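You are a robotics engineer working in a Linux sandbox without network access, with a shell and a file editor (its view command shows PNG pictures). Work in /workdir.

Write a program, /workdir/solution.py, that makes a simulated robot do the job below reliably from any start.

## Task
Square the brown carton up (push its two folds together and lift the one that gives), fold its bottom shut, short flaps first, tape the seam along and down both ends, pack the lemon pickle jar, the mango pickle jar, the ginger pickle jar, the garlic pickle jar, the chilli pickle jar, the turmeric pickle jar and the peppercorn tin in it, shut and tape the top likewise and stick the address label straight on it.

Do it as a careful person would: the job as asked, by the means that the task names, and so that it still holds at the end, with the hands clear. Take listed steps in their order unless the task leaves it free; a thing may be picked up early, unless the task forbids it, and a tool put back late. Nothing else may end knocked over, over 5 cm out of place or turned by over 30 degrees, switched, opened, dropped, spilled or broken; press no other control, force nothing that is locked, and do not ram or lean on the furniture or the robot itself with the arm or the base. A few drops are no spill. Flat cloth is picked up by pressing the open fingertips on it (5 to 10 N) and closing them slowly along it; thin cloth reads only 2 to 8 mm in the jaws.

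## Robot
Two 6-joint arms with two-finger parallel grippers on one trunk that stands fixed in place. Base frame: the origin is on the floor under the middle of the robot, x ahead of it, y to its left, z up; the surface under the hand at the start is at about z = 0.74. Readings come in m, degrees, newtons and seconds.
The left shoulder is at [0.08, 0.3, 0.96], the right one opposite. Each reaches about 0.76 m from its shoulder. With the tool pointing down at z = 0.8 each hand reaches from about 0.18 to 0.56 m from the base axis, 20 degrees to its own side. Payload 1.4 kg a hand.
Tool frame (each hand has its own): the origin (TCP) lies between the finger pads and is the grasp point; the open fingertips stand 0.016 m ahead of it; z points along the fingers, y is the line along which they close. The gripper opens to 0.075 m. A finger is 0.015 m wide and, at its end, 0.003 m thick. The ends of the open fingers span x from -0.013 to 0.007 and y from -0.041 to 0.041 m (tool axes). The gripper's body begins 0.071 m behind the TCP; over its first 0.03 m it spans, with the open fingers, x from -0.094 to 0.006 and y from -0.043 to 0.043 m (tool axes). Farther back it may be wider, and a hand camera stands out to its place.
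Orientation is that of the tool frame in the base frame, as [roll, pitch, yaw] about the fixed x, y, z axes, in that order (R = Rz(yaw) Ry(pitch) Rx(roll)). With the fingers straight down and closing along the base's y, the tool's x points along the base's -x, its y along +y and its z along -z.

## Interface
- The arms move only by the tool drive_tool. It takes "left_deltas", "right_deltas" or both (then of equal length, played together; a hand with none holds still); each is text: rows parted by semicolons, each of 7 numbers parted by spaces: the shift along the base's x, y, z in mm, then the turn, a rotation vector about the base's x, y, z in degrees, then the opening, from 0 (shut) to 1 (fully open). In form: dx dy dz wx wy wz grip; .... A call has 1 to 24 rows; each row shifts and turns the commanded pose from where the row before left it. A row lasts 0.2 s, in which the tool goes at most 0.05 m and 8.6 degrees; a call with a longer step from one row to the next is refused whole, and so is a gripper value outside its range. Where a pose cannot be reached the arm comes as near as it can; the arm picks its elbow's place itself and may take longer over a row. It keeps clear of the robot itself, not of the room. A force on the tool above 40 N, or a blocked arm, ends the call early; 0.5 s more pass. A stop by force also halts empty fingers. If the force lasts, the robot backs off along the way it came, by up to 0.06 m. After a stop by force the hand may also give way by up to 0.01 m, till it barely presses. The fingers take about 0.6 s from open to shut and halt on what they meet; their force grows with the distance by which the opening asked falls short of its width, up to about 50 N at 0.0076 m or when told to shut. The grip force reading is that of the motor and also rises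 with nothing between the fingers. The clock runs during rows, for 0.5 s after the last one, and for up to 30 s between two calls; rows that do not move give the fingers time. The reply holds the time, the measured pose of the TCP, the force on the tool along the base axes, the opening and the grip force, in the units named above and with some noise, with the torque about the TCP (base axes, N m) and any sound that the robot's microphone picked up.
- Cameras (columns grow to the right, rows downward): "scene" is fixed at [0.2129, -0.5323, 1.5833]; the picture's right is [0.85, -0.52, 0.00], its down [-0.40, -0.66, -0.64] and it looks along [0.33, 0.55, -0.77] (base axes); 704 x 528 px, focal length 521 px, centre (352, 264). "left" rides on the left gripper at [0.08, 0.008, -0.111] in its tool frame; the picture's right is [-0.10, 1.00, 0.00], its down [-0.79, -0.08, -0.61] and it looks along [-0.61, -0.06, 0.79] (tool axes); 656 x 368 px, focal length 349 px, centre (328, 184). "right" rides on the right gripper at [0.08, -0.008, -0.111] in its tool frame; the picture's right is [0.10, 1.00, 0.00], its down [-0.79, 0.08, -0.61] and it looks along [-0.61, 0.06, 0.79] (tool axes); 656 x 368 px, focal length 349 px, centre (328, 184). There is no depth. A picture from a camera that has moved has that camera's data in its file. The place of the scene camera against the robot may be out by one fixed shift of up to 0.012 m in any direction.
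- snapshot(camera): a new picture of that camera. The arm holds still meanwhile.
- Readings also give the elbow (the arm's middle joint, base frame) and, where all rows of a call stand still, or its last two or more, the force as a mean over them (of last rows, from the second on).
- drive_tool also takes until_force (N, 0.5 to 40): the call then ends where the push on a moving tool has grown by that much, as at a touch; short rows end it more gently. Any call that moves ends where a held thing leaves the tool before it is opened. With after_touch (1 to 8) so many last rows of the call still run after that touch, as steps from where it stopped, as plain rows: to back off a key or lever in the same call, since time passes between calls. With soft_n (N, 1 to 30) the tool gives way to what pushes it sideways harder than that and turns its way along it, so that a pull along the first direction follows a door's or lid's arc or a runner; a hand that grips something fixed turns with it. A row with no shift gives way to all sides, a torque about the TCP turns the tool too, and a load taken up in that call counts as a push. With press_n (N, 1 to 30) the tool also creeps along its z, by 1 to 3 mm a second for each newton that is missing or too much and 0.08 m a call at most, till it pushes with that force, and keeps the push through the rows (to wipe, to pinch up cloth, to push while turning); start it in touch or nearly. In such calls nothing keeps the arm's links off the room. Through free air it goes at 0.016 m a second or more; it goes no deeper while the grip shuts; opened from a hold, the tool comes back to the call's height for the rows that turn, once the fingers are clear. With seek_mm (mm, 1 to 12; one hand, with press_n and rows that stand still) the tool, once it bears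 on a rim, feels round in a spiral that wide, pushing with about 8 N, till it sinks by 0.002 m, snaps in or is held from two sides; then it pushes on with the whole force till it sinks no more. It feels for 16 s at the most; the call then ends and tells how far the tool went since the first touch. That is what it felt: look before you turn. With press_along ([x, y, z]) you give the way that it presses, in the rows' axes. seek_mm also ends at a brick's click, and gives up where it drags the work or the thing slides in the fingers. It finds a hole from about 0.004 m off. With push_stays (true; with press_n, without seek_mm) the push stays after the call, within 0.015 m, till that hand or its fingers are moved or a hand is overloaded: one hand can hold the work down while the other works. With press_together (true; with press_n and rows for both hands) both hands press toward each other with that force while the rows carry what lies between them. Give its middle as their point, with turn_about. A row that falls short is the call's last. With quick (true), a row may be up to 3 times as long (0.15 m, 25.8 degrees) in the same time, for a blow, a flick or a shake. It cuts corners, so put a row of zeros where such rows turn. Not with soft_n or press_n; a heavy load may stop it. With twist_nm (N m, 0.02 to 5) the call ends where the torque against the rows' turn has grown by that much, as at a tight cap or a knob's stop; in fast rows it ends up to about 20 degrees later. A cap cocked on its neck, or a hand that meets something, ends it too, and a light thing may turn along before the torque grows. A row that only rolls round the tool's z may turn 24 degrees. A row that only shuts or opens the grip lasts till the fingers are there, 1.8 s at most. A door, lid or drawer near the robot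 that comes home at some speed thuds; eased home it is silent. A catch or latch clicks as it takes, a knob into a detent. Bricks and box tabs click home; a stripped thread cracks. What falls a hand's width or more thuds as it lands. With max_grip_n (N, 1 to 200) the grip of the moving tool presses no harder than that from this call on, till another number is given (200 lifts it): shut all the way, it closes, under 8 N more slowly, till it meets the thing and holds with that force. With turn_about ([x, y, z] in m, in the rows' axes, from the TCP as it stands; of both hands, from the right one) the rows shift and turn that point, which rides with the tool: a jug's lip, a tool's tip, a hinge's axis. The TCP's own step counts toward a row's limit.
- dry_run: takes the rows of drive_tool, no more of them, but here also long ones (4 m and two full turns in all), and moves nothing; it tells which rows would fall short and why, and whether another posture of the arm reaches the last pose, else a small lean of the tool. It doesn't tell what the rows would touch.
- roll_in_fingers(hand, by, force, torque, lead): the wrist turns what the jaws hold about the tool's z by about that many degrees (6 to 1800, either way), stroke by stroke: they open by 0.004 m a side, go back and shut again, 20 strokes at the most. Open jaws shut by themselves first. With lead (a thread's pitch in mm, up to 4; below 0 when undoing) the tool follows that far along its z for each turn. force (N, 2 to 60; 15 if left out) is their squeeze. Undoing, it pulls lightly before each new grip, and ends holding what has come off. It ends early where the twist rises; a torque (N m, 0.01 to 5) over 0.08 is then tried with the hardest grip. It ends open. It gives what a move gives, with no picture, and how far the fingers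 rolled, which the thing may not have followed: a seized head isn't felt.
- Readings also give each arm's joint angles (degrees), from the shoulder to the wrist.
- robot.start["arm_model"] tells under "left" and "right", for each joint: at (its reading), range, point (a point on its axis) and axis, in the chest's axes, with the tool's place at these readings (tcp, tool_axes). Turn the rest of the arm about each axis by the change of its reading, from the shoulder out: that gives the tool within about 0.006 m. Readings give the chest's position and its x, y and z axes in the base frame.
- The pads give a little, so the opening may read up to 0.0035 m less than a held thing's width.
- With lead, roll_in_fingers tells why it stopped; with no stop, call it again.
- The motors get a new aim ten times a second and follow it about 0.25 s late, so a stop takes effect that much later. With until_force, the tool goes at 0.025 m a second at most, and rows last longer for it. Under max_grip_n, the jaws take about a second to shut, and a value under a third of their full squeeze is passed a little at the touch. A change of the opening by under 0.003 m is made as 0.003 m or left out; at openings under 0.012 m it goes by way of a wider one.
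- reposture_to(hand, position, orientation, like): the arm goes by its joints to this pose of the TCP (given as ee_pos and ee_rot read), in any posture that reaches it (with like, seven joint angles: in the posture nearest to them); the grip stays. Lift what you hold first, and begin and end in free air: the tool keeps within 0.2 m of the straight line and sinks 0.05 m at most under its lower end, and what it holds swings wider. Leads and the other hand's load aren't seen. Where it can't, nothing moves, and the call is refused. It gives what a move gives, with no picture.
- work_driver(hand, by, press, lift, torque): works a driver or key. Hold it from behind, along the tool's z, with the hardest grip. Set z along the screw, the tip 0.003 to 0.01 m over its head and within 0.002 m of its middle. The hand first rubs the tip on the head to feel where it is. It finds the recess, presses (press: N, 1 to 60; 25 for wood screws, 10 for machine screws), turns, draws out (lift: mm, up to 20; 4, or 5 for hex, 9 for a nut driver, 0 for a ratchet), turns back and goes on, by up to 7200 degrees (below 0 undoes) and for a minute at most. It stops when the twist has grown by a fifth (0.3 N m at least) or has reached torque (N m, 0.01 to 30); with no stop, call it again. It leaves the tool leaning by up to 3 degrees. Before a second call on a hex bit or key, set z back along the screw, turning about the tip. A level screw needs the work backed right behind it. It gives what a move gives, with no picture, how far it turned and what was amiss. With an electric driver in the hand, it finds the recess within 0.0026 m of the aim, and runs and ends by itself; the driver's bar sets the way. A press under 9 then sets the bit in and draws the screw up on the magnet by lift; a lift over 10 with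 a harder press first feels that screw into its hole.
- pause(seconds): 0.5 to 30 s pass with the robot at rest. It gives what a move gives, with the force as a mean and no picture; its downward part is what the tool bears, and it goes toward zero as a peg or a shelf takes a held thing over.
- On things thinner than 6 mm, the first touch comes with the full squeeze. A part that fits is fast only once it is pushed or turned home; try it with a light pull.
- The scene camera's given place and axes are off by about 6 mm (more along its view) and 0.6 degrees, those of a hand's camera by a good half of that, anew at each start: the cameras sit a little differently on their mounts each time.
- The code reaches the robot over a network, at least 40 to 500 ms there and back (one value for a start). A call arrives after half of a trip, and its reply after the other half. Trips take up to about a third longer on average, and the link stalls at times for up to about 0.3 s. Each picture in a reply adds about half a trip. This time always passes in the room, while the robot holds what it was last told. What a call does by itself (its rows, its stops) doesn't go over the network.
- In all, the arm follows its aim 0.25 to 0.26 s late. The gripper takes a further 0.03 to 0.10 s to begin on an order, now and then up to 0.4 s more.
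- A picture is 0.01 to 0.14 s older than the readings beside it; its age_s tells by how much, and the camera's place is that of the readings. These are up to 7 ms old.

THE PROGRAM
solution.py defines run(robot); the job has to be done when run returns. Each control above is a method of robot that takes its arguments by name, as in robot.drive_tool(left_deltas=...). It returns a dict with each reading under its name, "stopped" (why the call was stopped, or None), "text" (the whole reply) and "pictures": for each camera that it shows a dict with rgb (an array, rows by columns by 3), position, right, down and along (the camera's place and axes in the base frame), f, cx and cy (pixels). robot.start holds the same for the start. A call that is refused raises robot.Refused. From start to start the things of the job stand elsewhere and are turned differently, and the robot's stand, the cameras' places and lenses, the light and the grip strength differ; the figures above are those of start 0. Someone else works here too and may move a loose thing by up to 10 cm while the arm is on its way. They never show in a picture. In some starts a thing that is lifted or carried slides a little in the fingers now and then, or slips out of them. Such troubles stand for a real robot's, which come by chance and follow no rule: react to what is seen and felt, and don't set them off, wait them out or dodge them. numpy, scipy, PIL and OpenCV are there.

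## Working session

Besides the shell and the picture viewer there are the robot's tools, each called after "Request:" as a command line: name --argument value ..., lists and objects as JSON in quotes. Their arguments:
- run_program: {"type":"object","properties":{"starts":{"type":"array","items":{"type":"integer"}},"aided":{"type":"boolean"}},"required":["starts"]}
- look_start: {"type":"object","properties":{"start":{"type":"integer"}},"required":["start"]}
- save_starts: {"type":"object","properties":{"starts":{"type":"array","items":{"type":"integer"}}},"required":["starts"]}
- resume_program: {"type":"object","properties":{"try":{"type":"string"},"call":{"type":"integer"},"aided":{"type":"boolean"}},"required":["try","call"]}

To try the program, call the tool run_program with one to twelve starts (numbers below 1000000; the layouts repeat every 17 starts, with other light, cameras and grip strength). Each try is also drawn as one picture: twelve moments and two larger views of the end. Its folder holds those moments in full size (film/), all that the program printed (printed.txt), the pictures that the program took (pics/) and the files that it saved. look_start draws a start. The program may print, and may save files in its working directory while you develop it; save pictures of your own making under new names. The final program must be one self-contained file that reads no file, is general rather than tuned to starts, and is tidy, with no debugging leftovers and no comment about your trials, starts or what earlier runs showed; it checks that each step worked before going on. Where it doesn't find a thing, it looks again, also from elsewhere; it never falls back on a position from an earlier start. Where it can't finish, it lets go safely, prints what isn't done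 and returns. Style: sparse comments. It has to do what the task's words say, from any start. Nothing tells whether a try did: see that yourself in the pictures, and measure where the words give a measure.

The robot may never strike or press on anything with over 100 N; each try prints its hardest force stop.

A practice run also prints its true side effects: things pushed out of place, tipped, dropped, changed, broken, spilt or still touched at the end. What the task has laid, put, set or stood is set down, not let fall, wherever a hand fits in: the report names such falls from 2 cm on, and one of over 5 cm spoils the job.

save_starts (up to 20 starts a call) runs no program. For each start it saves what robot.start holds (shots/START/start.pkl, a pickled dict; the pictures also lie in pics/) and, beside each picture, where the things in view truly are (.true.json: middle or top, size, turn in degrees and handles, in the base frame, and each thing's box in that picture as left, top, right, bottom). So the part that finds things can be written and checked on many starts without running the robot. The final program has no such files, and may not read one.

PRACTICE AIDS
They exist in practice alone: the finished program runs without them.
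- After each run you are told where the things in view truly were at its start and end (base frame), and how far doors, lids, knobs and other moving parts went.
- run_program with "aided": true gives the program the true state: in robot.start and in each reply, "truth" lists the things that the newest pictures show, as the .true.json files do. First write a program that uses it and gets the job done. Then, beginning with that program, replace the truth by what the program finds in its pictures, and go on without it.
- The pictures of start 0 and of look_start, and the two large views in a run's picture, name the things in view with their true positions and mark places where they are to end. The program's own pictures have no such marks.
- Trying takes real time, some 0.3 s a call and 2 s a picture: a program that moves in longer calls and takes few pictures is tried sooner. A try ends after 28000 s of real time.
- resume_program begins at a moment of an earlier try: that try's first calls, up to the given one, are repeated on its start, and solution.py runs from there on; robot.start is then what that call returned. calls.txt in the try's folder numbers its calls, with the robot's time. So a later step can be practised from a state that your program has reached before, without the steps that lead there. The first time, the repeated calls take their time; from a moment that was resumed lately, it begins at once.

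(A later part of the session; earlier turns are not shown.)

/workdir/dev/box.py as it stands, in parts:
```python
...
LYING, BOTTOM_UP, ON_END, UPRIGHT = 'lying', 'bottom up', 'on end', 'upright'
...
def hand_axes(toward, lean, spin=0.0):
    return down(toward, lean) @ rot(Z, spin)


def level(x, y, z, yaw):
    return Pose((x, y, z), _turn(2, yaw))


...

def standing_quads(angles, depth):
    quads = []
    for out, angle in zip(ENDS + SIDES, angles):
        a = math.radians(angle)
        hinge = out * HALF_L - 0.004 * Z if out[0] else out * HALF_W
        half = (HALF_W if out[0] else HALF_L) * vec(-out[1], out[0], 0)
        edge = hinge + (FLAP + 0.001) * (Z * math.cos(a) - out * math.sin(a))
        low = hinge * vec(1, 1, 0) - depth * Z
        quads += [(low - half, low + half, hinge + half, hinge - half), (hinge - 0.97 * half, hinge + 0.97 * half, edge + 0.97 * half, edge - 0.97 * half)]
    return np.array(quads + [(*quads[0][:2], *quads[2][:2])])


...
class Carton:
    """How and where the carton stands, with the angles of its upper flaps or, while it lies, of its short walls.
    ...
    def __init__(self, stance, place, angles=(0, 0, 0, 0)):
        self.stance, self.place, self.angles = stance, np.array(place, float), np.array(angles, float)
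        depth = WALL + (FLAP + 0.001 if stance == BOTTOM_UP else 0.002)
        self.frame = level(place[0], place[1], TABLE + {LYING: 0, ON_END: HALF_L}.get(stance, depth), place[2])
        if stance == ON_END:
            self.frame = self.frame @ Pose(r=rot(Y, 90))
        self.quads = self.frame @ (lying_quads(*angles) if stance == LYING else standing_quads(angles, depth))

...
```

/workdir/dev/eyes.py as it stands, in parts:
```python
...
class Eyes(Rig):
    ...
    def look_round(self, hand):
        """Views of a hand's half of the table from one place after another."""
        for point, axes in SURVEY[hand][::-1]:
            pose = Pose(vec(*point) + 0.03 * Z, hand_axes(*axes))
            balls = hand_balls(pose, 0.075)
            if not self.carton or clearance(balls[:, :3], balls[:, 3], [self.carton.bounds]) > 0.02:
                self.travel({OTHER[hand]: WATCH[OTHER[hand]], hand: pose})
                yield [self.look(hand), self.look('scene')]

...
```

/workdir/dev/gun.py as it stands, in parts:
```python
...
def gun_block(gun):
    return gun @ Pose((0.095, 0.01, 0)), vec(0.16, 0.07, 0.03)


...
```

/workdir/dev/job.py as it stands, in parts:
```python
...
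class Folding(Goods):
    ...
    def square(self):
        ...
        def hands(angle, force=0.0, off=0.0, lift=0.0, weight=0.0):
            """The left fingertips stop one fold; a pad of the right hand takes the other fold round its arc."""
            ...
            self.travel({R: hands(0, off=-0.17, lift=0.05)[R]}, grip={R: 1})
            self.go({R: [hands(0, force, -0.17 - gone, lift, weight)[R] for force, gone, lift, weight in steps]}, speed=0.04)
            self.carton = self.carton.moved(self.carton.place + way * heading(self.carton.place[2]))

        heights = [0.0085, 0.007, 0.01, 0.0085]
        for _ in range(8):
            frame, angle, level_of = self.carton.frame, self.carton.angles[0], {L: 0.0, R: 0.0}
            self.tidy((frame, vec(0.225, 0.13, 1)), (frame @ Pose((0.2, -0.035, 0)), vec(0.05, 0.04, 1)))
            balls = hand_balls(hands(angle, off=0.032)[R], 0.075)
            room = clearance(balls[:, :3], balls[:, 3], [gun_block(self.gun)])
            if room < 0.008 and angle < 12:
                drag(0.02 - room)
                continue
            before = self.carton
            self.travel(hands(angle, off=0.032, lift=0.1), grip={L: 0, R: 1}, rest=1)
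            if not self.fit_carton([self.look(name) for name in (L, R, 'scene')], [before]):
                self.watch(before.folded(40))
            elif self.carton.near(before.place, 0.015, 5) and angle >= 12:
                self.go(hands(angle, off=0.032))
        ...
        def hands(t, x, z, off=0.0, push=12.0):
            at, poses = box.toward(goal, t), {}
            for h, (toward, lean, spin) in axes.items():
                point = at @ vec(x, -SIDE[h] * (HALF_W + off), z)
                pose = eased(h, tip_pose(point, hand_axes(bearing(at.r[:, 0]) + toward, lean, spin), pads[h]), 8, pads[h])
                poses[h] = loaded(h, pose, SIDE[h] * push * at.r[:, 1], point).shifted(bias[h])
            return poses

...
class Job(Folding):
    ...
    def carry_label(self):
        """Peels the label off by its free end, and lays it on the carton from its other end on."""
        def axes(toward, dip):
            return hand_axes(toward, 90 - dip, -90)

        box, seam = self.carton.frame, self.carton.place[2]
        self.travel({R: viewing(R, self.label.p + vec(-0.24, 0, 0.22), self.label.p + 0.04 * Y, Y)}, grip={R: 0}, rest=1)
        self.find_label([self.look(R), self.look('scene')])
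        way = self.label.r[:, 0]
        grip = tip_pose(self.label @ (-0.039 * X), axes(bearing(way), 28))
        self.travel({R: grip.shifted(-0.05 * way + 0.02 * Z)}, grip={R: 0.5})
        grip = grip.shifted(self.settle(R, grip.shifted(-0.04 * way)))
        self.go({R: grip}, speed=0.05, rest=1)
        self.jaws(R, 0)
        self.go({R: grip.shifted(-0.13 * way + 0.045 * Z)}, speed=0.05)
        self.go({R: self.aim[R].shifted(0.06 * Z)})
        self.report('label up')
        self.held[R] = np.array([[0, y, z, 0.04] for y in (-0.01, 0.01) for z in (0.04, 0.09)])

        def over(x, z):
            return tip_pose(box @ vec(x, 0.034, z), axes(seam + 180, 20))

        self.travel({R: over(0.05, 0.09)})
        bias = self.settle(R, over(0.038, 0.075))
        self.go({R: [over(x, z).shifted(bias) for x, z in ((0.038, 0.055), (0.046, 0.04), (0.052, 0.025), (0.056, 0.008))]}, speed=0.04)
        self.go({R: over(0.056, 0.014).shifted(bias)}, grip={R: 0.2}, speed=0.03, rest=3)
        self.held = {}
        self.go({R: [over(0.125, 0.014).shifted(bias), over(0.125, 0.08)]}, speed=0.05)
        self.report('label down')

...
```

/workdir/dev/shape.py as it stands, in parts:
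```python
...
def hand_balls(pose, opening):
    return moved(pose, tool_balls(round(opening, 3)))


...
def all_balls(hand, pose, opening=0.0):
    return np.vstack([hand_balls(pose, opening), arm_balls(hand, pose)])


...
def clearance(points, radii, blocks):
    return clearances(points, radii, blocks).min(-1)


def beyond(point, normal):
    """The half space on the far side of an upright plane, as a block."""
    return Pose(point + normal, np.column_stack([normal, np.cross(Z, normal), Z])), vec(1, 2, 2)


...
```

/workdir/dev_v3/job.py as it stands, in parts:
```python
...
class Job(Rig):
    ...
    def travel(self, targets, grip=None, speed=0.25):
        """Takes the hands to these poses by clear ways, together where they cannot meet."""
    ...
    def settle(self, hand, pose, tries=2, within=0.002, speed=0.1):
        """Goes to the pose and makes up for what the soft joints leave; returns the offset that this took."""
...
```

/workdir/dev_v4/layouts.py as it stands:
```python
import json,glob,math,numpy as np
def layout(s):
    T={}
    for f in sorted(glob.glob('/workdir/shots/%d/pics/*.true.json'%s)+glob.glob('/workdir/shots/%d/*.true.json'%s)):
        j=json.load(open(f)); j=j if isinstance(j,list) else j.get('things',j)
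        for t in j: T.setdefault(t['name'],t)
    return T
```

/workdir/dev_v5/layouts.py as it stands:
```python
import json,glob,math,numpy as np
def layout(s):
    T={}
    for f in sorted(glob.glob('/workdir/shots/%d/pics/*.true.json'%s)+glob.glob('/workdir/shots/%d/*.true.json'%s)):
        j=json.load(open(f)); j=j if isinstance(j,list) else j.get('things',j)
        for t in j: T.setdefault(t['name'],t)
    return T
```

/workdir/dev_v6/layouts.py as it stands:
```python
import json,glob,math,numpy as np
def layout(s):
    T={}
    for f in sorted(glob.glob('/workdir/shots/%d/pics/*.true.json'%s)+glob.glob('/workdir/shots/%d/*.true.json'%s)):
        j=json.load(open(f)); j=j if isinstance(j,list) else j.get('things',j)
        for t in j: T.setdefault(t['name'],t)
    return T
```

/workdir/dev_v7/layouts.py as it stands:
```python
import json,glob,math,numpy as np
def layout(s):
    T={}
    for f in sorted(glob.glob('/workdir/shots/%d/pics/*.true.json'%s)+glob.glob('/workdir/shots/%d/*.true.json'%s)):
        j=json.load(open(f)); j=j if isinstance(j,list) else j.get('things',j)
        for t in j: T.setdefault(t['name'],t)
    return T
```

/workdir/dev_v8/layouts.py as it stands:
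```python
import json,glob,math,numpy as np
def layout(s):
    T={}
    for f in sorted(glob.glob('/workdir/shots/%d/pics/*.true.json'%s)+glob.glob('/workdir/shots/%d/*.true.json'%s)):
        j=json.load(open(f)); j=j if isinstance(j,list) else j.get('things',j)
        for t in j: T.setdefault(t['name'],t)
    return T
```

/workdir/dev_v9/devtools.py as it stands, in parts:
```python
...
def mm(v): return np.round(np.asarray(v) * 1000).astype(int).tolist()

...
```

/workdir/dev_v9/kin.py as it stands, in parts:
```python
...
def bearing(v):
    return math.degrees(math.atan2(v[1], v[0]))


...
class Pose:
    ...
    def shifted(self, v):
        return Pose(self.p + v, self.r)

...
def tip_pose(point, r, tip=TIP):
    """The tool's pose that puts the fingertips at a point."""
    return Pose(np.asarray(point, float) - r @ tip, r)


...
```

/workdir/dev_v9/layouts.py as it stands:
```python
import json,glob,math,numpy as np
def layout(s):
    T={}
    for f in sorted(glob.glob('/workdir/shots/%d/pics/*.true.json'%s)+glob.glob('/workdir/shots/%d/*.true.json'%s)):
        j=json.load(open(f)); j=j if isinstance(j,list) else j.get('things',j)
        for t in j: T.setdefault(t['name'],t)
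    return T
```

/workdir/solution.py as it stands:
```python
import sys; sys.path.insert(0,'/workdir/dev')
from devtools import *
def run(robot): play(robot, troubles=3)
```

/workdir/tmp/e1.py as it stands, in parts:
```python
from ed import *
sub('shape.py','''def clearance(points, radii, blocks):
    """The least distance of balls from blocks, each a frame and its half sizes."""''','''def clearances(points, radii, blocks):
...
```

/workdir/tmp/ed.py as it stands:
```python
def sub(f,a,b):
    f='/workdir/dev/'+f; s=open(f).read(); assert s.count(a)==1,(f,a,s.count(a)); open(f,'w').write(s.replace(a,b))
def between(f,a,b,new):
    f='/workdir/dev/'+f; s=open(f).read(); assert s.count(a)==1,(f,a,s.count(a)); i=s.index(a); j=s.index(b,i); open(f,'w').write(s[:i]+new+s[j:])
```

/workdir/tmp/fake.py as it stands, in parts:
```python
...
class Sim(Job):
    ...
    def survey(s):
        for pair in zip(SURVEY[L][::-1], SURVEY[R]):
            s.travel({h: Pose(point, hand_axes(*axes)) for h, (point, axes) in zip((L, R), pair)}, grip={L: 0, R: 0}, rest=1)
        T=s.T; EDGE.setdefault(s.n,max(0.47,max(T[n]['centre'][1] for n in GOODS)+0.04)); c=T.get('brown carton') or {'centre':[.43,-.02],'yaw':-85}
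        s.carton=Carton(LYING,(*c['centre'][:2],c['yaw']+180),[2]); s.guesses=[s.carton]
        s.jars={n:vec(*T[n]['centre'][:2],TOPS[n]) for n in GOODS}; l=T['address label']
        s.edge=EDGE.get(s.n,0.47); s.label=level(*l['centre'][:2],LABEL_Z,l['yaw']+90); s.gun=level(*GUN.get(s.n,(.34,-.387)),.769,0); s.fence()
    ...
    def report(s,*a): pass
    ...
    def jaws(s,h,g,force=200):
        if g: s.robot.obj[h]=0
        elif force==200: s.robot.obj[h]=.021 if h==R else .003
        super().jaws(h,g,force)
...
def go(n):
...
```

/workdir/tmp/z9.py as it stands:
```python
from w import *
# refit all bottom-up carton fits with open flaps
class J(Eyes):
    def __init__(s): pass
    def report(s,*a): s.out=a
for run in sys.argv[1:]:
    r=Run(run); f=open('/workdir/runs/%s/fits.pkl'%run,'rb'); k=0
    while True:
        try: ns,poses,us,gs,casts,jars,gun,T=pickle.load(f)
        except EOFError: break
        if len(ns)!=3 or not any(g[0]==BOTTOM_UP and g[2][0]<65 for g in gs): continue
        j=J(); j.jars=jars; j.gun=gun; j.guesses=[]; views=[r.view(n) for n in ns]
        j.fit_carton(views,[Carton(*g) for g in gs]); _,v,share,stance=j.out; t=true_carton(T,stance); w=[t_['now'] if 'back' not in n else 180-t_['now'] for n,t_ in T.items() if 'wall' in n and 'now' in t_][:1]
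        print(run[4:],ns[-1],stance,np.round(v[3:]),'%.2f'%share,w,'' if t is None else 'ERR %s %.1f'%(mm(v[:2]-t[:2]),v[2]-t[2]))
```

```bash
cd /workdir/tmp; cat > z11.py <<'E'
from w import *
from layouts import layout
carton=Carton(UPRIGHT,TAPING[UPRIGHT],(90,90,90,90)); blk=[(carton.frame@Pose(-0.048*Z),vec(.11,.08,.05))]
def ax(toward,dip,spin=-90): return hand_axes(toward,90-dip,spin)
for n in range(17):
    l=layout(n)['address label']; lab=level(*l['centre'][:2],LABEL_Z,l['yaw']+90); way=lab.r[:,0]; out=[]
    for dip,spin,back in ((28,-90,.05),(28,-90,.03),(36,-90,.03),(44,-90,.03),(28,90,.05)):
        g=tip_pose(lab@(-0.039*X),ax(bearing(way),dip,spin)); P=[g.shifted(-(back-.01)*way),g,g.shifted(-0.13*way+0.045*Z),g.shifted(-0.065*way+0.022*Z)]
        c=[clearance(b[:,:3],b[:,3],blk) for b in (all_balls(R,p,o) for p,o in zip(P,(.0375,.0375,0,0)))]
        out.append('%s m%.0f'%(mm(np.minimum(c,.099)),min(ik(R,p)[1] for p in P)))
    print(n,mm(lab.p[:2]),'%.0f'%bearing(way),' | '.join(out).replace(', ',','))
for spin in (-90,90):
    print([round(ik(R,tip_pose(carton.frame@vec(x,.034,z),ax(139+180,20,spin)))[1]) for x,z in ((.05,.09),(.038,.055),(.056,.008),(.125,.014),(.125,.08))])
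E
python z11.py
```

```text
0 [766, -304] 24 [99,99,99,99] m7 | [99,99,99,99] m7 | [99,99,99,99] m4 | [99,99,99,99] m1 | [99,99,99,99] m20
1 [649, -354] 24 [99,99,99,99] m-4 | [99,99,99,99] m-4 | [99,99,99,99] m-8 | [99,99,99,99] m-11 | [99,99,99,99] m38
2 [650, -410] 0 [99,99,99,99] m21 | [99,99,99,99] m21 | [99,99,99,99] m20 | [99,99,99,99] m19 | [99,99,99,99] m31
3 [667, -340] 0 [55,66,99,62] m25 | [58,66,99,62] m25 | [60,69,99,65] m28 | [65,75,99,70] m28 | [54,60,99,72] m28
4 [739, -323] -10 [37,59,26,48] m36 | [47,59,26,48] m36 | [70,82,41,56] m37 | [94,99,55,67] m31 | [60,92,60,56] m24
5 [678, -339] -29 [16,27,25,14] m43 | [19,27,25,14] m43 | [43,52,40,27] m49 | [65,77,51,41] m41 | [32,60,46,38] m3
6 [650, -310] 0 [29,32,90,45] m21 | [26,32,90,45] m21 | [27,35,92,49] m27 | [34,42,95,54] m31 | [35,31,99,61] m22
7 [686, -374] 18 [99,99,99,99] m5 | [99,99,99,99] m5 | [99,99,99,99] m1 | [99,99,99,99] m-2 | [99,99,99,99] m44
8 [654, -331] 8 [74,69,99,89] m20 | [70,69,99,89] m20 | [70,70,99,90] m19 | [72,74,99,92] m18 | [75,65,99,97] m31
9 [650, -310] 0 [29,32,90,45] m21 | [26,32,90,45] m21 | [27,35,92,49] m27 | [34,42,95,54] m31 | [35,31,99,61] m22
10 [720, -395] 13 [99,99,99,99] m10 | [99,99,99,99] m10 | [99,99,99,99] m7 | [99,99,99,99] m5 | [99,99,99,99] m43
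11 [646, -319] -10 [4,28,61,20] m26 | [12,28,61,20] m26 | [16,32,68,28] m32 | [27,42,74,37] m39 | [18,28,81,44] m20
12 [778, -341] -5 [76,92,54,78] m31 | [83,92,54,78] m31 | [99,99,65,98] m28 | [99,99,78,99] m16 | [99,99,72,91] m29
13 [700, -260] 0 [4,23,36,2] m33 | [19,23,36,2] m33 | [23,38,46,17] m34 | [33,46,53,31] m35 | [16,32,65,37] m28
14 [679, -308] 14 [70,69,99,81] m16 | [67,69,99,81] m16 | [68,71,99,83] m14 | [71,75,99,86] m13 | [69,64,99,89] m40
15 [671, -297] -33 [2,16,25,2] m35 | [13,16,25,2] m35 | [27,39,32,17] m42 | [38,56,36,30] m32 | [13,23,25,3] m-9
16 [700, -310] 0 [37,54,64,30] m30 | [51,54,64,30] m30 | [55,70,69,38] m30 | [63,77,75,49] m31 | [35,60,85,46] m31
[-3, 7, 7, -18, -29]
[-29, -33, -27, -10, -12]
```

```bash
cd /workdir/tmp; cat > e4.py <<'E'
from ed import *
between('job.py','''        grip = tip_pose(self.label @ (-0.039 * X)''','''        self.go({R: self.aim[R].shifted(0.06 * Z)})
        self.report('label up')''','''        grips = [tip_pose(self.label @ (-0.039 * X), axes(bearing(way), dip)) for dip in (28, 36, 44)]
        peel = [-0.035 * way, 0 * way, -0.065 * way + 0.0225 * Z, -0.13 * way + 0.045 * Z]
        grip = max(grips, key=lambda grip: min(room_for(R, [grip.shifted(step) for step in peel], self.carton.blocks, 0.0375), 0.03))
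        self.travel({R: grip.shifted(peel[0] + 0.02 * Z)}, grip={R: 0.5})
        grip = grip.shifted(self.settle(R, grip.shifted(peel[0])))
        self.go({R: grip}, speed=0.05, rest=1)
        self.jaws(R, 0)
        self.go({R: grip.shifted(peel[-1])}, speed=0.05)
''')
sub('shape.py','''def beyond(point''','''def room_for(hand, poses, blocks, opening=0.075):
    balls = np.vstack([all_balls(hand, pose, opening) for pose in poses])
    return clearance(balls[:, :3], balls[:, 3], blocks)


def beyond(point''')
sub('eyes.py','''            balls = hand_balls(pose, 0.075)
            if not self.carton or clearance(balls[:, :3], balls[:, 3], [self.carton.bounds]) > 0.02:''','''            if not self.carton or room_for(hand, [pose], [self.carton.bounds]) > 0.02:''')
sub('job.py','''            balls = hand_balls(hands(angle, off=0.032)[R], 0.075)
            room = clearance(balls[:, :3], balls[:, 3], [gun_block(self.gun)])
''','''            room = room_for(R, [hands(angle, off=0.032)[R]], [gun_block(self.gun)])
''')
sub('box.py','def standing_quads(angles, depth):','def standing_quads(angles, depth, floor):')
sub('box.py','return np.array(quads + [(*quads[0][:2], *quads[2][:2])])','return np.array(quads + floor * [(*quads[0][:2], *quads[2][:2])])')
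sub('box.py','standing_quads(angles, depth))','standing_quads(angles, depth, stance != BOTTOM_UP))')
E
python e4.py; grep -n "\.quads\|\.blocks" ../dev/*.py | cut -c1-140; OMP_NUM_THREADS=1 python z9.py 104_start{3,5} & OMP_NUM_THREADS=1 python z9.py 104_start{2,14}; wait;  OMP_NUM_THREADS=1 python fake.py | cut -c1-60,130-220
```

```text
../dev/box.py:60:        self.quads = self.frame @ (lying_quads(*angles) if stance == LYING else standing_quads(angles, depth, stance != BOT
../dev/box.py:79:        corners = (self.frame.inv() @ self.quads).reshape(-1, 3)
../dev/box.py:84:        sides = [(q.mean(0), q[1] - q[0], q[3] - q[0]) for q in self.quads]
../dev/eyes.py:113:        return Carton(LYING, v, [2]).quads
../dev/eyes.py:145:        blocks = self.fixtures + (self.carton.blocks if self.carton else [])
../dev/eyes.py:247:            view.usable[cv2.dilate(silhouette(view, self.carton.quads), np.ones((7, 7))) > 0] = 0
../dev/eyes.py:301:            return [*self.carton.moved(v[:3]).quads, label(v) @ LABEL]
../dev/eyes.py:305:        _, place, bare = cover(views, 'tan', lambda v: self.carton.moved(v).quads, [self.carton.place], (0.01, 0.01, 5), 
../dev/eyes.py:321:                return carton.frame @ (carton.frame.inv() @ carton.quads @ np.array([[1, 0.2 * v[3], 0], [0.8 * v[3], 1, 
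../dev/job.py:684:        grip = max(grips, key=lambda grip: min(room_for(R, [grip.shifted(step) for step in peel], self.carton.blocks, 0.03
start3 107 bottom up [ 0.  0.  0. -1. 15.] 0.95 [76.8] ERR [3, -4] -0.6
start3 134 bottom up [ 1. -2.  0. -1. 13.] 0.95 [76.8] ERR [2, -2] -0.7
start3 183 bottom up [25. 27.  0. -3.  6.] 0.96 [83.8] ERR [-2, -2] -1.2
start3 190 bottom up [91. 90. -1. -5.  0.] 0.97 [87.7] 
start5 165 bottom up [ 0.  0.  1. -1. 12.] 0.96 [79.4] ERR [3, 3] 3.8
start5 199 bottom up [24. 27. -1. -1.  4.] 0.97 [85.0] ERR [1, -3] -0.1
start5 206 bottom up [90. 90. -1. -3.  0.] 0.97 [87.7] 
start2 139 bottom up [0. 0. 1. 0. 5.] 0.97 [85.7] ERR [-1, 3] -0.4
start2 173 bottom up [25. 27. -0.  1.  4.] 0.97 [86.0] ERR [0, 2] -0.8
start2 180 bottom up [90. 90. -1.  0.  0.] 0.98 [88.5] ERR [-1, 0] -0.9
start14 169 bottom up [ 0.  1.  1.  0. 12.] 0.96 [77.6] ERR [-1, 1] 0.5
start14 181 bottom up [-1. -1. -2. -1.  9.] 0.96 [81.8] ERR [4, 0] 0.2
start14 215 bottom up [25. 27. -3. -3.  4.] 0.97 [85.2] ERR [2, 1] -0.9
start14 222 bottom up [90. 90. -4. -4.  0.] 0.98 [87.8] 
0 cpu 6 robot 938 ch36 le0 [gun 72] [gun 72] <3:58> <7:45> l
1 cpu 5 robot 954 pe36 ch36 le0 gi0 [gun 92] [gun 92] <3:56>
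2 cpu 5 robot 938 pe0 gi0 ch0 le0 [gun 137] [gun 137] <2:48>
3 cpu 6 robot 959 le54 gi0 ma0 [gun 15] [gun 15] <5:15> <7:6
4 cpu 5 robot 924 ch0 gi0 ma0 [gun 78] [gun 78] <3:48> <3:57
5 cpu 6 robot 938 ch0 le0 ma0 [gun 72] [gun 72] <3:58> <7:45
6 cpu 6 robot 978 tu26 ch0 ma0 ch0 [gun 72] [gun 72] <3:58> | 
7 cpu 5 robot 963 pe36 ch36 tu0 le0 ga0 ma0 [gun 92] [gun 92| 
8 cpu 6 robot 939 gi36 ga0 ma0 ch0 [gun 72] [gun 72] <3:58> 
9 cpu 6 robot 1024 ch46 ma26 gi0 tu0 le0 Rpe36 pe14 le26 [gu:37> <2:43> | 
10 cpu 5 robot 977 tu26 le0 ga0 ma0 [gun 78] [gun 78] <3:48>> | 
11 cpu 6 robot 988 ch46 ga26 pe0 le0 le0 [gun 82] [gun 82] <<2:44> | 
12 cpu 5 robot 978 tu46 ga26 pe0 le0 gi0 [gun 78] [gun 78] <> | 
13 cpu 7 robot 1042 ch36 gi0 le0 gi26 [gun 12] [gun 12] <4:14] <3:15> <2:44> | 
14 cpu 7 robot 977 pe36 le0 gi0 tu26 [gun 72] [gun 72] <3:58> | 
15 cpu 6 robot 958 pe46 gi0 le0 [gun 12] [gun 12] <4:13> <6:
16 cpu 6 robot 979 pe54 ch0 tu0 ch0 [gun 67] [gun 67] <4:53> | 
```

```bash
cd /workdir; cat build.py; python build.py; python -c "import solution"; wc solution.py; head -60 solution.py
```

```text
import re,sys
parts=[('kin','Geometry and the arms'),('shape','Keeping clear'),('motion','Moving'),('sight','Pictures'),('box','The carton and the label'),('gun','The tape gun'),('jars','The goods'),('eyes','Finding things'),('job','The job')]
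head='''"""Squares up, tapes, packs and labels a brown carton with two soft arms and three cameras."""
import collections
import contextlib
import functools
import heapq
import itertools
import math
import re

import cv2
import numpy as np
from scipy import ndimage
from scipy.optimize import least_squares
from scipy.spatial.transform import Rotation
'''
out=head
for name,title in parts:
    s=open('/workdir/dev/%s.py'%name).read()
    s=re.sub(r'^(from \S+ import .*|import .*)\n','',s,flags=re.M)
    s=re.sub(r'\n    def report\(self, \*what\):\n        pass\n','',s)
    s=re.sub(r'^ *self\.report\(.*\n','',s,flags=re.M).strip()
    out+='\n\n# ---- %s ----\n\n%s\n'%(title,s)
compile(out,'solution.py','exec'); open(sys.argv[1] if sys.argv[1:] else '/workdir/solution.py','w').write(out); print(len(out.splitlines()),'lines, longest',max(map(len,out.splitlines())))
2079 lines, longest 174
  2079  13603 105814 solution.py
"""Squares up, tapes, packs and labels a brown carton with two soft arms and three cameras."""
import collections
import contextlib
import functools
import heapq
import itertools
import math
import re

import cv2
import numpy as np
from scipy import ndimage
from scipy.optimize import least_squares
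from scipy.spatial.transform import Rotation


# ---- Geometry and the arms ----

L, R = 'left', 'right'
SIDE = {L: 1.0, R: -1.0}
OTHER = {L: R, R: L}
X, Y, Z = np.eye(3)
TABLE = 0.74


def vec(*a):
    return np.array(a, float)


def unit(v):
    v = np.asarray(v, float)
    return v / np.linalg.norm(v)


def rot(axis, deg):
    return Rotation.from_rotvec(unit(axis) * math.radians(deg)).as_matrix()


def rexp(v):
    return Rotation.from_rotvec(v).as_matrix()


def rlog(m):
    return Rotation.from_matrix(m).as_rotvec()


def angle_between(a, b):
    return math.degrees(np.linalg.norm(rlog(a @ b.T)))


def wrap(deg, period=360.0):
    return (deg + period / 2) % period - period / 2


def heading(deg):
    return vec(math.cos(math.radians(deg)), math.sin(math.radians(deg)), 0)


def bearing(v):
    return math.degrees(math.atan2(v[1], v[0]))
```

Request:
run_program --starts '[49,48,44]'

```text
start 49: the program ran to its end; ended at 951 s after 619 calls; force stops 0; side effects: none; picture: runs/105_start49/film.png
truly, at the start (base frame, m): brown carton middle [0.438, 0.056, 0.742], turned -72.0 degrees; lemon pickle jar middle [0.324, 0.236, 0.775], turned 138.0 degrees; brown carton inside top [0.398, 0.043, 0.823], turned -72.0 degrees; mango pickle jar middle [0.394, 0.385, 0.775], turned -36.0 degrees; ginger pickle jar middle [0.479, 0.234, 0.775], turned -75.0 degrees; garlic pickle jar middle [0.505, 0.375, 0.775], turned 111.0 degrees; chilli pickle jar middle [0.409, 0.476, 0.775], turned 161.0 degrees; turmeric pickle jar middle [0.591, 0.297, 0.775], turned -91.0 degrees; peppercorn tin middle [0.649, 0.033, 0.766], turned 156.0 degrees; address label middle [0.671, -0.297, 0.815], turned -123.0 degrees; brown carton left bottom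 flap middle [0.348, 0.059, 0.748], turned to 0.0 degrees (shut 90.0, open 0.0); brown carton front bottom flap middle [0.353, 0.029, 0.742], turned to 0.0 degrees (shut 90.0, open 0.0); brown carton back bottom flap middle [0.403, -0.123, 0.751], turned to 0.0 degrees (shut 90.0, open 0.0); brown carton left wall middle [0.428, 0.085, 0.748], turned to 2.0 degrees (shut 90.0, open 0.0); brown carton right bottom flap middle [0.416, -0.151, 0.745], turned to -0.0 degrees (shut 90.0, open 0.0); brown carton back wall middle [0.487, -0.096, 0.751], turned to 178.0 degrees (shut 90.0, open 0.0)
truly, at the end (base frame, m): brown carton middle [0.4, -0.124, 0.79], turned 138.0 degrees; address label middle [0.421, -0.085, 0.84], turned -132.0 degrees; red tape gun middle [0.424, -0.373, 0.769], turned 1.0 degrees; lemon half middle [0.435, -0.585, 0.757], turned -90.0 degrees; brown carton front top flap middle [0.427, -0.094, 0.838], turned to 90.2 degrees (shut 90.0, open 0.0); lemon coaster middle [0.435, -0.585, 0.743], turned -90.0 degrees; brown carton left top flap middle [0.506, -0.11, 0.834], turned to 89.9 degrees (shut 90.0, open 0.0); brown carton left wall middle [0.537, -0.136, 0.79], turned to 89.0 degrees (shut 90.0, open 0.0); wooden plunger middle [0.525, -0.635, 0.765], turned -90.0 degrees; brown carton right top flap middle [0.4, -0.014, 0.834], turned to 89.9 degrees (shut 90.0, open 0.0); brown carton right wall middle [0.37, 0.013, 0.79], turned to 89.0 degrees (shut 90.0, open 0.0); label feeder middle [0.693, -0.311, 0.777], turned -123.0 degrees
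truly, parts that move: brown carton left bottom flap turns from 90 (shut) to 0 (open) degrees: 0 at the start, -0.3 to 164.7 on the way, 89.7 at the end; brown carton front bottom flap turns from 90 (shut) to 0 (open) degrees: 0 at the start, -3.5 to 90.3 on the way, 90 at the end; brown carton back bottom flap turns from 90 (shut) to 0 (open) degrees: 0 at the start, -15.7 to 90.4 on the way, 90.2 at the end; brown carton left wall turns from 90 (shut) to 0 (open) degrees: 2 at the start, 2 to 135 on the way, 89 at the end; brown carton right bottom flap turns from 90 (shut) to 0 (open) degrees: -0 at the start, -0 to 170.3 on the way, 89.7 at the end; brown carton back wall turns from 90 (shut) to 0 (open) degrees: 178 at the start, 45 to 178 on the way, 91 at the end; brown carton left top flap turns from 90 (shut) to 0 (open) degrees: 0 at the start, -2 to 99.3 on the way, 89.9 at the end; brown carton right wall turns from 90 (shut) to 0 (open) degrees: 2 at the start, 2 to 135 on the way, 89 at the end
Done: the carton is packed, taped and labelled.

start 48: the program ran to its end; ended at 900 s after 516 calls; force stops 0; side effects: none; picture: runs/105_start48/film.png
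truly, at the start (base frame, m): brown carton middle [0.385, 0.06, 0.742], turned -59.0 degrees; lemon pickle jar middle [0.442, 0.264, 0.775], turned 56.0 degrees; brown carton inside top [0.349, 0.038, 0.823], turned -59.0 degrees; mango pickle jar middle [0.442, 0.372, 0.775], turned 156.0 degrees; ginger pickle jar middle [0.332, 0.242, 0.775], turned 112.0 degrees; garlic pickle jar middle [0.573, 0.392, 0.775], turned -70.0 degrees; chilli pickle jar middle [0.537, 0.306, 0.775], turned 110.0 degrees; turmeric pickle jar middle [0.302, 0.32, 0.775], turned 3.0 degrees; peppercorn tin middle [0.582, 0.077, 0.766], turned -100.0 degrees; address label middle [0.679, -0.308, 0.815], turned -76.0 degrees; brown carton left bottom flap middle [0.297, 0.041, 0.748], turned to 0.0 degrees (shut 90.0, open 0.0); brown carton front bottom flap middle [0.309, 0.013, 0.742], turned to 0.0 degrees (shut 90.0, open 0.0); brown carton left wall middle [0.369, 0.085, 0.748], turned to 2.0 degrees (shut 90.0, open 0.0); brown carton back bottom flap middle [0.393, -0.123, 0.751], turned to 0.0 degrees (shut 90.0, open 0.0); brown carton left top flap middle [0.442, 0.13, 0.748], turned to 0.0 degrees (shut 90.0, open 0.0); brown carton right bottom flap middle [0.412, -0.147, 0.745], turned to -0.0 degrees (shut 90.0, open 0.0)
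truly, at the end (base frame, m): brown carton middle [0.328, -0.028, 0.79], turned 142.0 degrees; lemon pickle jar middle [0.422, 0.002, 0.782], turned -33.0 degrees; ginger pickle jar middle [0.379, -0.023, 0.782], turned 158.0 degrees; garlic pickle jar middle [0.443, 0.054, 0.782], turned -164.0 degrees; turmeric pickle jar middle [0.369, 0.109, 0.782], turned -136.0 degrees; peppercorn tin middle [0.627, 0.146, 0.766], turned -102.0 degrees; address label middle [0.679, -0.308, 0.815], turned -76.0 degrees; brown carton right top flap middle [0.288, 0.108, 0.875], turned to -1.4 degrees (shut 90.0, open 0.0); red tape gun middle [0.41, -0.384, 0.769], turned 53.0 degrees; brown carton back top flap middle [0.424, 0.104, 0.879], turned to 0.6 degrees (shut 90.0, open 0.0); brown carton right wall middle [0.288, 0.107, 0.79], turned to 87.6 degrees (shut 90.0, open 0.0); lemon half middle [0.435, -0.585, 0.757], turned -90.0 degrees; lemon coaster middle [0.435, -0.585, 0.743], turned -90.0 degrees; brown carton front top flap middle [0.328, -0.028, 0.879], turned to -0.2 degrees (shut 90.0, open 0.0); brown carton back wall middle [0.424, 0.104, 0.79], turned to 92.4 degrees (shut 90.0, open 0.0); slatted press cage middle [0.345, -0.65, 0.768], turned -90.0 degrees
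truly, parts that move: brown carton left bottom flap turns from 90 (shut) to 0 (open) degrees: 0 at the start, -0.6 to 165.2 on the way, 89.8 at the end; brown carton front bottom flap turns from 90 (shut) to 0 (open) degrees: 0 at the start, -8.1 to 90.3 on the way, 90.1 at the end; brown carton left wall turns from 90 (shut) to 0 (open) degrees: 2 at the start, 2 to 135 on the way, 87.6 at the end; brown carton back bottom flap turns from 90 (shut) to 0 (open) degrees: 0 at the start, -16.5 to 90.4 on the way, 90.1 at the end; brown carton left top flap turns from 90 (shut) to 0 (open) degrees: 0 at the start, -2 to 4.1 on the way, -1.4 at the end; brown carton right bottom flap turns from 90 (shut) to 0 (open) degrees: -0 at the start, -0 to 168.8 on the way, 89.9 at the end; brown carton back wall turns from 90 (shut) to 0 (open) degrees: 178 at the start, 45 to 178 on the way, 92.4 at the end; brown carton right wall turns from 90 (shut) to 0 (open) degrees: 2 at the start, 2 to 135 on the way, 87.6 at the end
Trouble: the peppercorn tin is not in the jaws
Trouble: stopped in row 7 (left hand): the held thing left the tool; the commanded pose is now the measured one
Trouble: there is no room to take the peppercorn tin
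Trouble: there is no room to take the peppercorn tin
Trouble: there is no room to take the peppercorn tin
Trouble: there is no room to take the peppercorn tin
Not done: pack the goods, fold the top, tape the top, put the tape gun back, stick the label on, press the label down.

start 44: the program ran to its end; ended at 1119 s after 747 calls; force stops 1, the hardest at 40 N; side effects: none; picture: runs/105_start44/film.png
truly, at the start (base frame, m): brown carton middle [0.448, -0.029, 0.742], turned -95.0 degrees; lemon pickle jar middle [0.443, 0.16, 0.775], turned 143.0 degrees; brown carton inside top [0.406, -0.025, 0.824], turned -95.0 degrees; mango pickle jar middle [0.489, 0.275, 0.775], turned -7.0 degrees; ginger pickle jar middle [0.44, 0.367, 0.775], turned 1.0 degrees; garlic pickle jar middle [0.336, 0.128, 0.775], turned 93.0 degrees; chilli pickle jar middle [0.6, 0.269, 0.775], turned -77.0 degrees; turmeric pickle jar middle [0.584, 0.193, 0.775], turned -83.0 degrees; peppercorn tin middle [0.688, 0.247, 0.766], turned 61.0 degrees; address label middle [0.72, -0.395, 0.815], turned -77.0 degrees; brown carton back bottom flap middle [0.345, -0.179, 0.751], turned to 0.0 degrees (shut 90.0, open 0.0); brown carton front bottom flap middle [0.36, -0.02, 0.742], turned to -0.0 degrees (shut 90.0, open 0.0); brown carton left bottom flap middle [0.366, 0.009, 0.748], turned to 0.0 degrees (shut 90.0, open 0.0); brown carton right bottom flap middle [0.346, -0.21, 0.745], turned to -0.0 degrees (shut 90.0, open 0.0); brown carton back wall middle [0.433, -0.188, 0.751], turned to 178.0 degrees (shut 90.0, open 0.0); brown carton left wall middle [0.451, 0.001, 0.748], turned to 2.0 degrees (shut 90.0, open 0.0)
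truly, at the end (base frame, m): brown carton middle [0.392, -0.123, 0.79], turned 138.0 degrees; address label middle [0.419, -0.075, 0.84], turned -132.0 degrees; red tape gun middle [0.481, -0.423, 0.769], turned 1.0 degrees; brown carton front top flap middle [0.42, -0.092, 0.838], turned to 90.2 degrees (shut 90.0, open 0.0); brown carton left top flap middle [0.499, -0.109, 0.834], turned to 89.9 degrees (shut 90.0, open 0.0); lemon half middle [0.485, -0.635, 0.757], turned -90.0 degrees; brown carton left wall middle [0.529, -0.136, 0.79], turned to 89.0 degrees (shut 90.0, open 0.0); brown carton right top flap middle [0.394, -0.013, 0.834], turned to 89.9 degrees (shut 90.0, open 0.0); lemon coaster middle [0.485, -0.635, 0.743], turned -90.0 degrees; brown carton right wall middle [0.363, 0.014, 0.79], turned to 89.0 degrees (shut 90.0, open 0.0); slatted press cage middle [0.395, -0.7, 0.768], turned -90.0 degrees
truly, parts that move: brown carton back bottom flap turns from 90 (shut) to 0 (open) degrees: 0 at the start, -11.7 to 90.4 on the way, 90.1 at the end; brown carton front bottom flap turns from 90 (shut) to 0 (open) degrees: -0 at the start, -2.3 to 90.3 on the way, 90 at the end; brown carton left bottom flap turns from 90 (shut) to 0 (open) degrees: 0 at the start, -0.9 to 165.1 on the way, 89.7 at the end; brown carton right bottom flap turns from 90 (shut) to 0 (open) degrees: -0 at the start, -0.1 to 168.4 on the way, 89.8 at the end; brown carton back wall turns from 90 (shut) to 0 (open) degrees: 178 at the start, 45 to 178 on the way, 91 at the end; brown carton left wall turns from 90 (shut) to 0 (open) degrees: 2 at the start, 2 to 135 on the way, 89 at the end; brown carton left top flap turns from 90 (shut) to 0 (open) degrees: 0 at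 the start, -1.8 to 100 on the way, 89.9 at the end; brown carton front top flap turns from 90 (shut) to 0 (open) degrees: -0 at the start, -0.5 to 90.3 on the way, 90.2 at the end
Trouble: stopped in row 5 (left hand): the force on the tool passed its limit at 40 N (the readings are from after the stop); the commanded pose is now the measured one
Trouble: stopped in row 6 (left hand): the held thing left the tool; the commanded pose is now the measured one
Done: the carton is packed, taped and labelled.
```

```bash
cd /workdir/runs/105_start48; ls | head; ls pics | wc -l; tail -130 calls.txt | awk '{printf "%s:%s:%s ", $1,$2,substr($4,1,4)}'; ls pics | grep png | tail -75 | tr '\n' ' '; cat ../../tmp/mont.py
```

```text
calls.txt
film
film.png
pics
printed.txt
solution.py
250
387:701.7:driv 388:702.1:snap 389:703.5:driv 390:704.6:driv 391:706.0:driv 392:708.4:driv 393:711.0:driv 394:715.0:driv 395:716.6:driv 396:717.7:driv 397:718.8:driv 398:719.8:driv 399:722.5:driv 400:724.0:driv 401:725.3:driv 402:727.5:driv 403:731.5:driv 404:731.8:snap 405:732.4:snap 406:733.0:snap 407:734.5:driv 408:738.2:driv 409:738.6:snap 410:740.3:driv 411:741.3:driv 412:742.8:driv 413:745.1:driv 414:747.7:driv 415:749.3:driv 416:750.7:driv 417:751.8:driv 418:753.4:driv 419:754.7:driv 420:756.4:driv 421:758.8:driv 422:759.2:snap 423:760.6:driv 424:761.7:driv 425:763.2:driv 426:765.3:driv 427:768.0:driv 428:772.0:driv 429:773.7:driv 430:774.8:driv 431:775.9:driv 432:776.9:driv 433:779.6:driv 434:781.1:driv 435:782.3:driv 436:784.6:driv 437:788.1:driv 438:788.5:snap 439:789.0:snap 440:789.6:snap 441:794.9:driv 442:795.2:snap 443:796.7:driv 444:797.7:driv 445:799.2:driv 446:801.3:driv 447:803.9:driv 448:808.1:driv 449:809.7:driv 450:811.0:driv 451:812.0:driv 452:813.0:driv 453:815.5:driv 454:817.1:driv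 455:818.3:driv 456:820.6:driv 457:824.5:driv 458:824.8:snap 459:825.3:snap 460:825.8:snap 461:829.3:driv 462:829.8:snap 463:831.1:driv 464:832.2:driv 465:833.7:driv 466:835.7:driv 467:838.5:driv 468:844.0:driv 469:845.7:driv 470:847.0:driv 471:848.0:driv 472:850.5:driv 473:851.9:driv 474:853.2:driv 475:855.5:driv 476:859.0:driv 477:859.3:snap 478:859.8:snap 479:860.4:snap 480:862.2:driv 481:863.5:driv 482:864.9:driv 483:865.9:repo 484:867.2:repo 485:868.5:driv 486:868.8:snap 487:869.4:snap 488:869.9:snap 489:871.8:driv 490:873.1:driv 491:874.4:driv 492:875.5:repo 493:876.6:repo 494:877.9:driv 495:878.4:snap 496:878.9:snap 497:879.4:snap 498:881.3:driv 499:882.5:driv 500:883.8:driv 501:884.9:repo 502:886.0:repo 503:887.2:driv 504:887.6:snap 505:888.1:snap 506:888.7:snap 507:890.5:driv 508:891.8:driv 509:893.0:driv 510:894.3:repo 511:895.4:repo 512:896.6:driv 513:897.0:snap 514:897.5:snap 515:898.1:snap 516:899.5:driv 213_left.png 214_right.png 215_scene.png 228_left.png 229_right.png 230_scene.png 233_right.png 234_scene.png 242_right.png 295_left.png 296_right.png 297_scene.png 309_left.png 310_right.png 311_scene.png 325_left.png 326_right.png 327_scene.png 336_left.png 337_right.png 338_scene.png 340_left.png 357_left.png 358_right.png 359_scene.png 361_left.png 378_left.png 379_right.png 380_scene.png 382_left.png 394_left.png 395_right.png 396_scene.png 398_left.png 399_scene.png 401_left.png 402_scene.png 405_left.png 406_scene.png 408_left.png 409_scene.png 411_left.png 412_scene.png 422_left.png 423_right.png 424_scene.png 426_left.png 442_left.png 443_right.png 444_scene.png 447_left.png 460_left.png 477_left.png 478_right.png 479_scene.png 481_left.png 497_left.png 498_right.png 499_scene.png 501_left.png 516_left.png 517_right.png 518_scene.png 525_left.png 526_right.png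 527_scene.png 534_left.png 535_right.png 536_scene.png 543_left.png 544_right.png 545_scene.png 552_left.png 553_right.png 554_scene.png import sys
from PIL import Image
def mont(files,out,cols=2,scale=1.0):
    ims=[Image.open(f).convert('RGB') if isinstance(f,str) else f for f in files]
    w=max(i.width for i in ims);h=max(i.height for i in ims)
    rows=(len(ims)+cols-1)//cols
    M=Image.new('RGB',(w*cols,h*rows))
    for k,i in enumerate(ims): M.paste(i,((k%cols)*w,(k//cols)*h))
    if scale!=1: M=M.resize((int(M.width*scale),int(M.height*scale)),Image.LANCZOS)
    M.save(out)
if __name__=='__main__':
    mont(sys.argv[4:],sys.argv[1],int(sys.argv[2]),float(sys.argv[3]))
```

View /workdir/runs/105_start48/film.png

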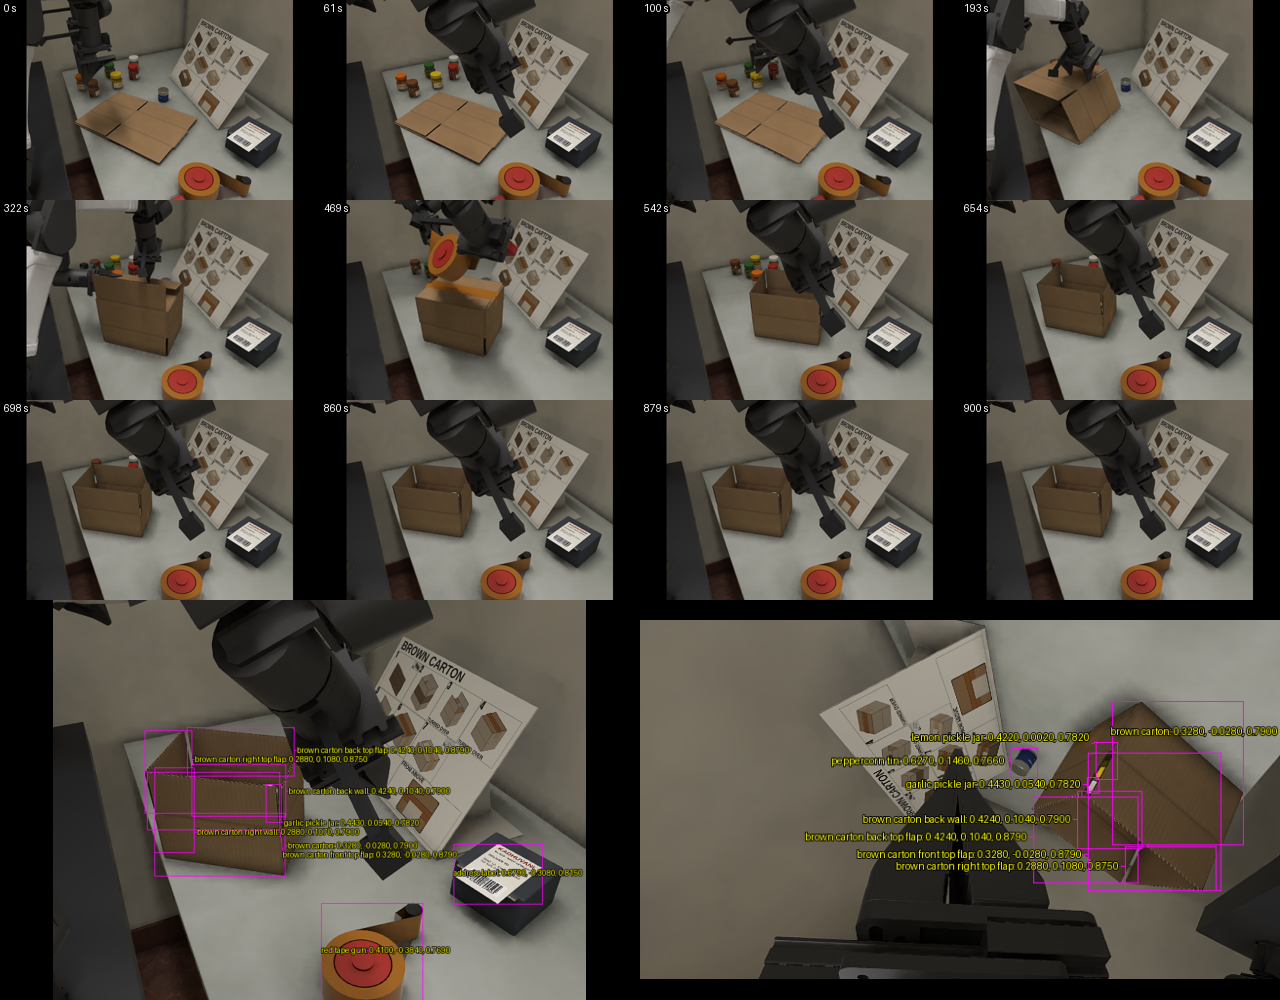

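```bash
cd /workdir/runs/105_start48; sed -n 17,75p calls.txt | awk '{printf "%s:%s:%s ", $1,$2,substr($4,1,4)}'; ls pics | grep png | sed -n 12,45p | tr '\n' ' '; cd pics; python ../../../tmp/mont.py /workdir/tmp/m.png 3 0.8 $(ls | grep png | sed -n 15,23p)
```

```text
17:28.8:snap 18:29.4:snap 19:29.9:snap 20:36.6:driv 21:39.7:driv 22:40.0:snap 23:41.8:driv 24:43.3:driv 25:46.8:driv 26:49.4:driv 27:50.9:driv 28:52.1:driv 29:54.2:driv 30:55.3:repo 31:56.4:repo 32:59.9:driv 33:60.2:snap 34:60.8:snap 35:61.3:snap 36:63.7:driv 37:64.0:snap 38:64.5:snap 39:68.8:driv 40:69.2:snap 41:69.7:snap 42:75.9:driv 43:77.0:driv 44:77.3:snap 45:77.9:snap 46:81.7:driv 47:82.1:snap 48:82.6:snap 49:86.1:driv 50:86.5:snap 51:87.0:snap 52:95.1:driv 53:98.5:driv 54:98.9:snap 55:100.3:driv 56:101.3:driv 57:102.8:driv 58:105.0:driv 59:107.7:driv 60:109.6:driv 61:111.0:driv 62:112.1:driv 63:113.8:driv 64:115.0:driv 65:116.5:driv 66:117.6:driv 67:119.9:driv 68:120.3:snap 69:121.7:driv 70:122.7:driv 71:124.2:driv 72:126.3:driv 73:128.8:driv 74:130.9:driv 75:132.4:driv 021_left.png 022_right.png 024_scene.png 028_left.png 042_left.png 043_right.png 045_scene.png 047_left.png 048_scene.png 050_left.png 051_scene.png 055_left.png 056_scene.png 058_left.png 059_scene.png 061_left.png 062_scene.png 066_left.png 084_left.png 101_left.png 116_left.png 117_right.png 118_scene.png 142_left.png 143_right.png 144_scene.png 156_left.png 157_right.png 158_scene.png 160_right.png 161_scene.png 172_right.png 173_scene.png 191_left.png 
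```

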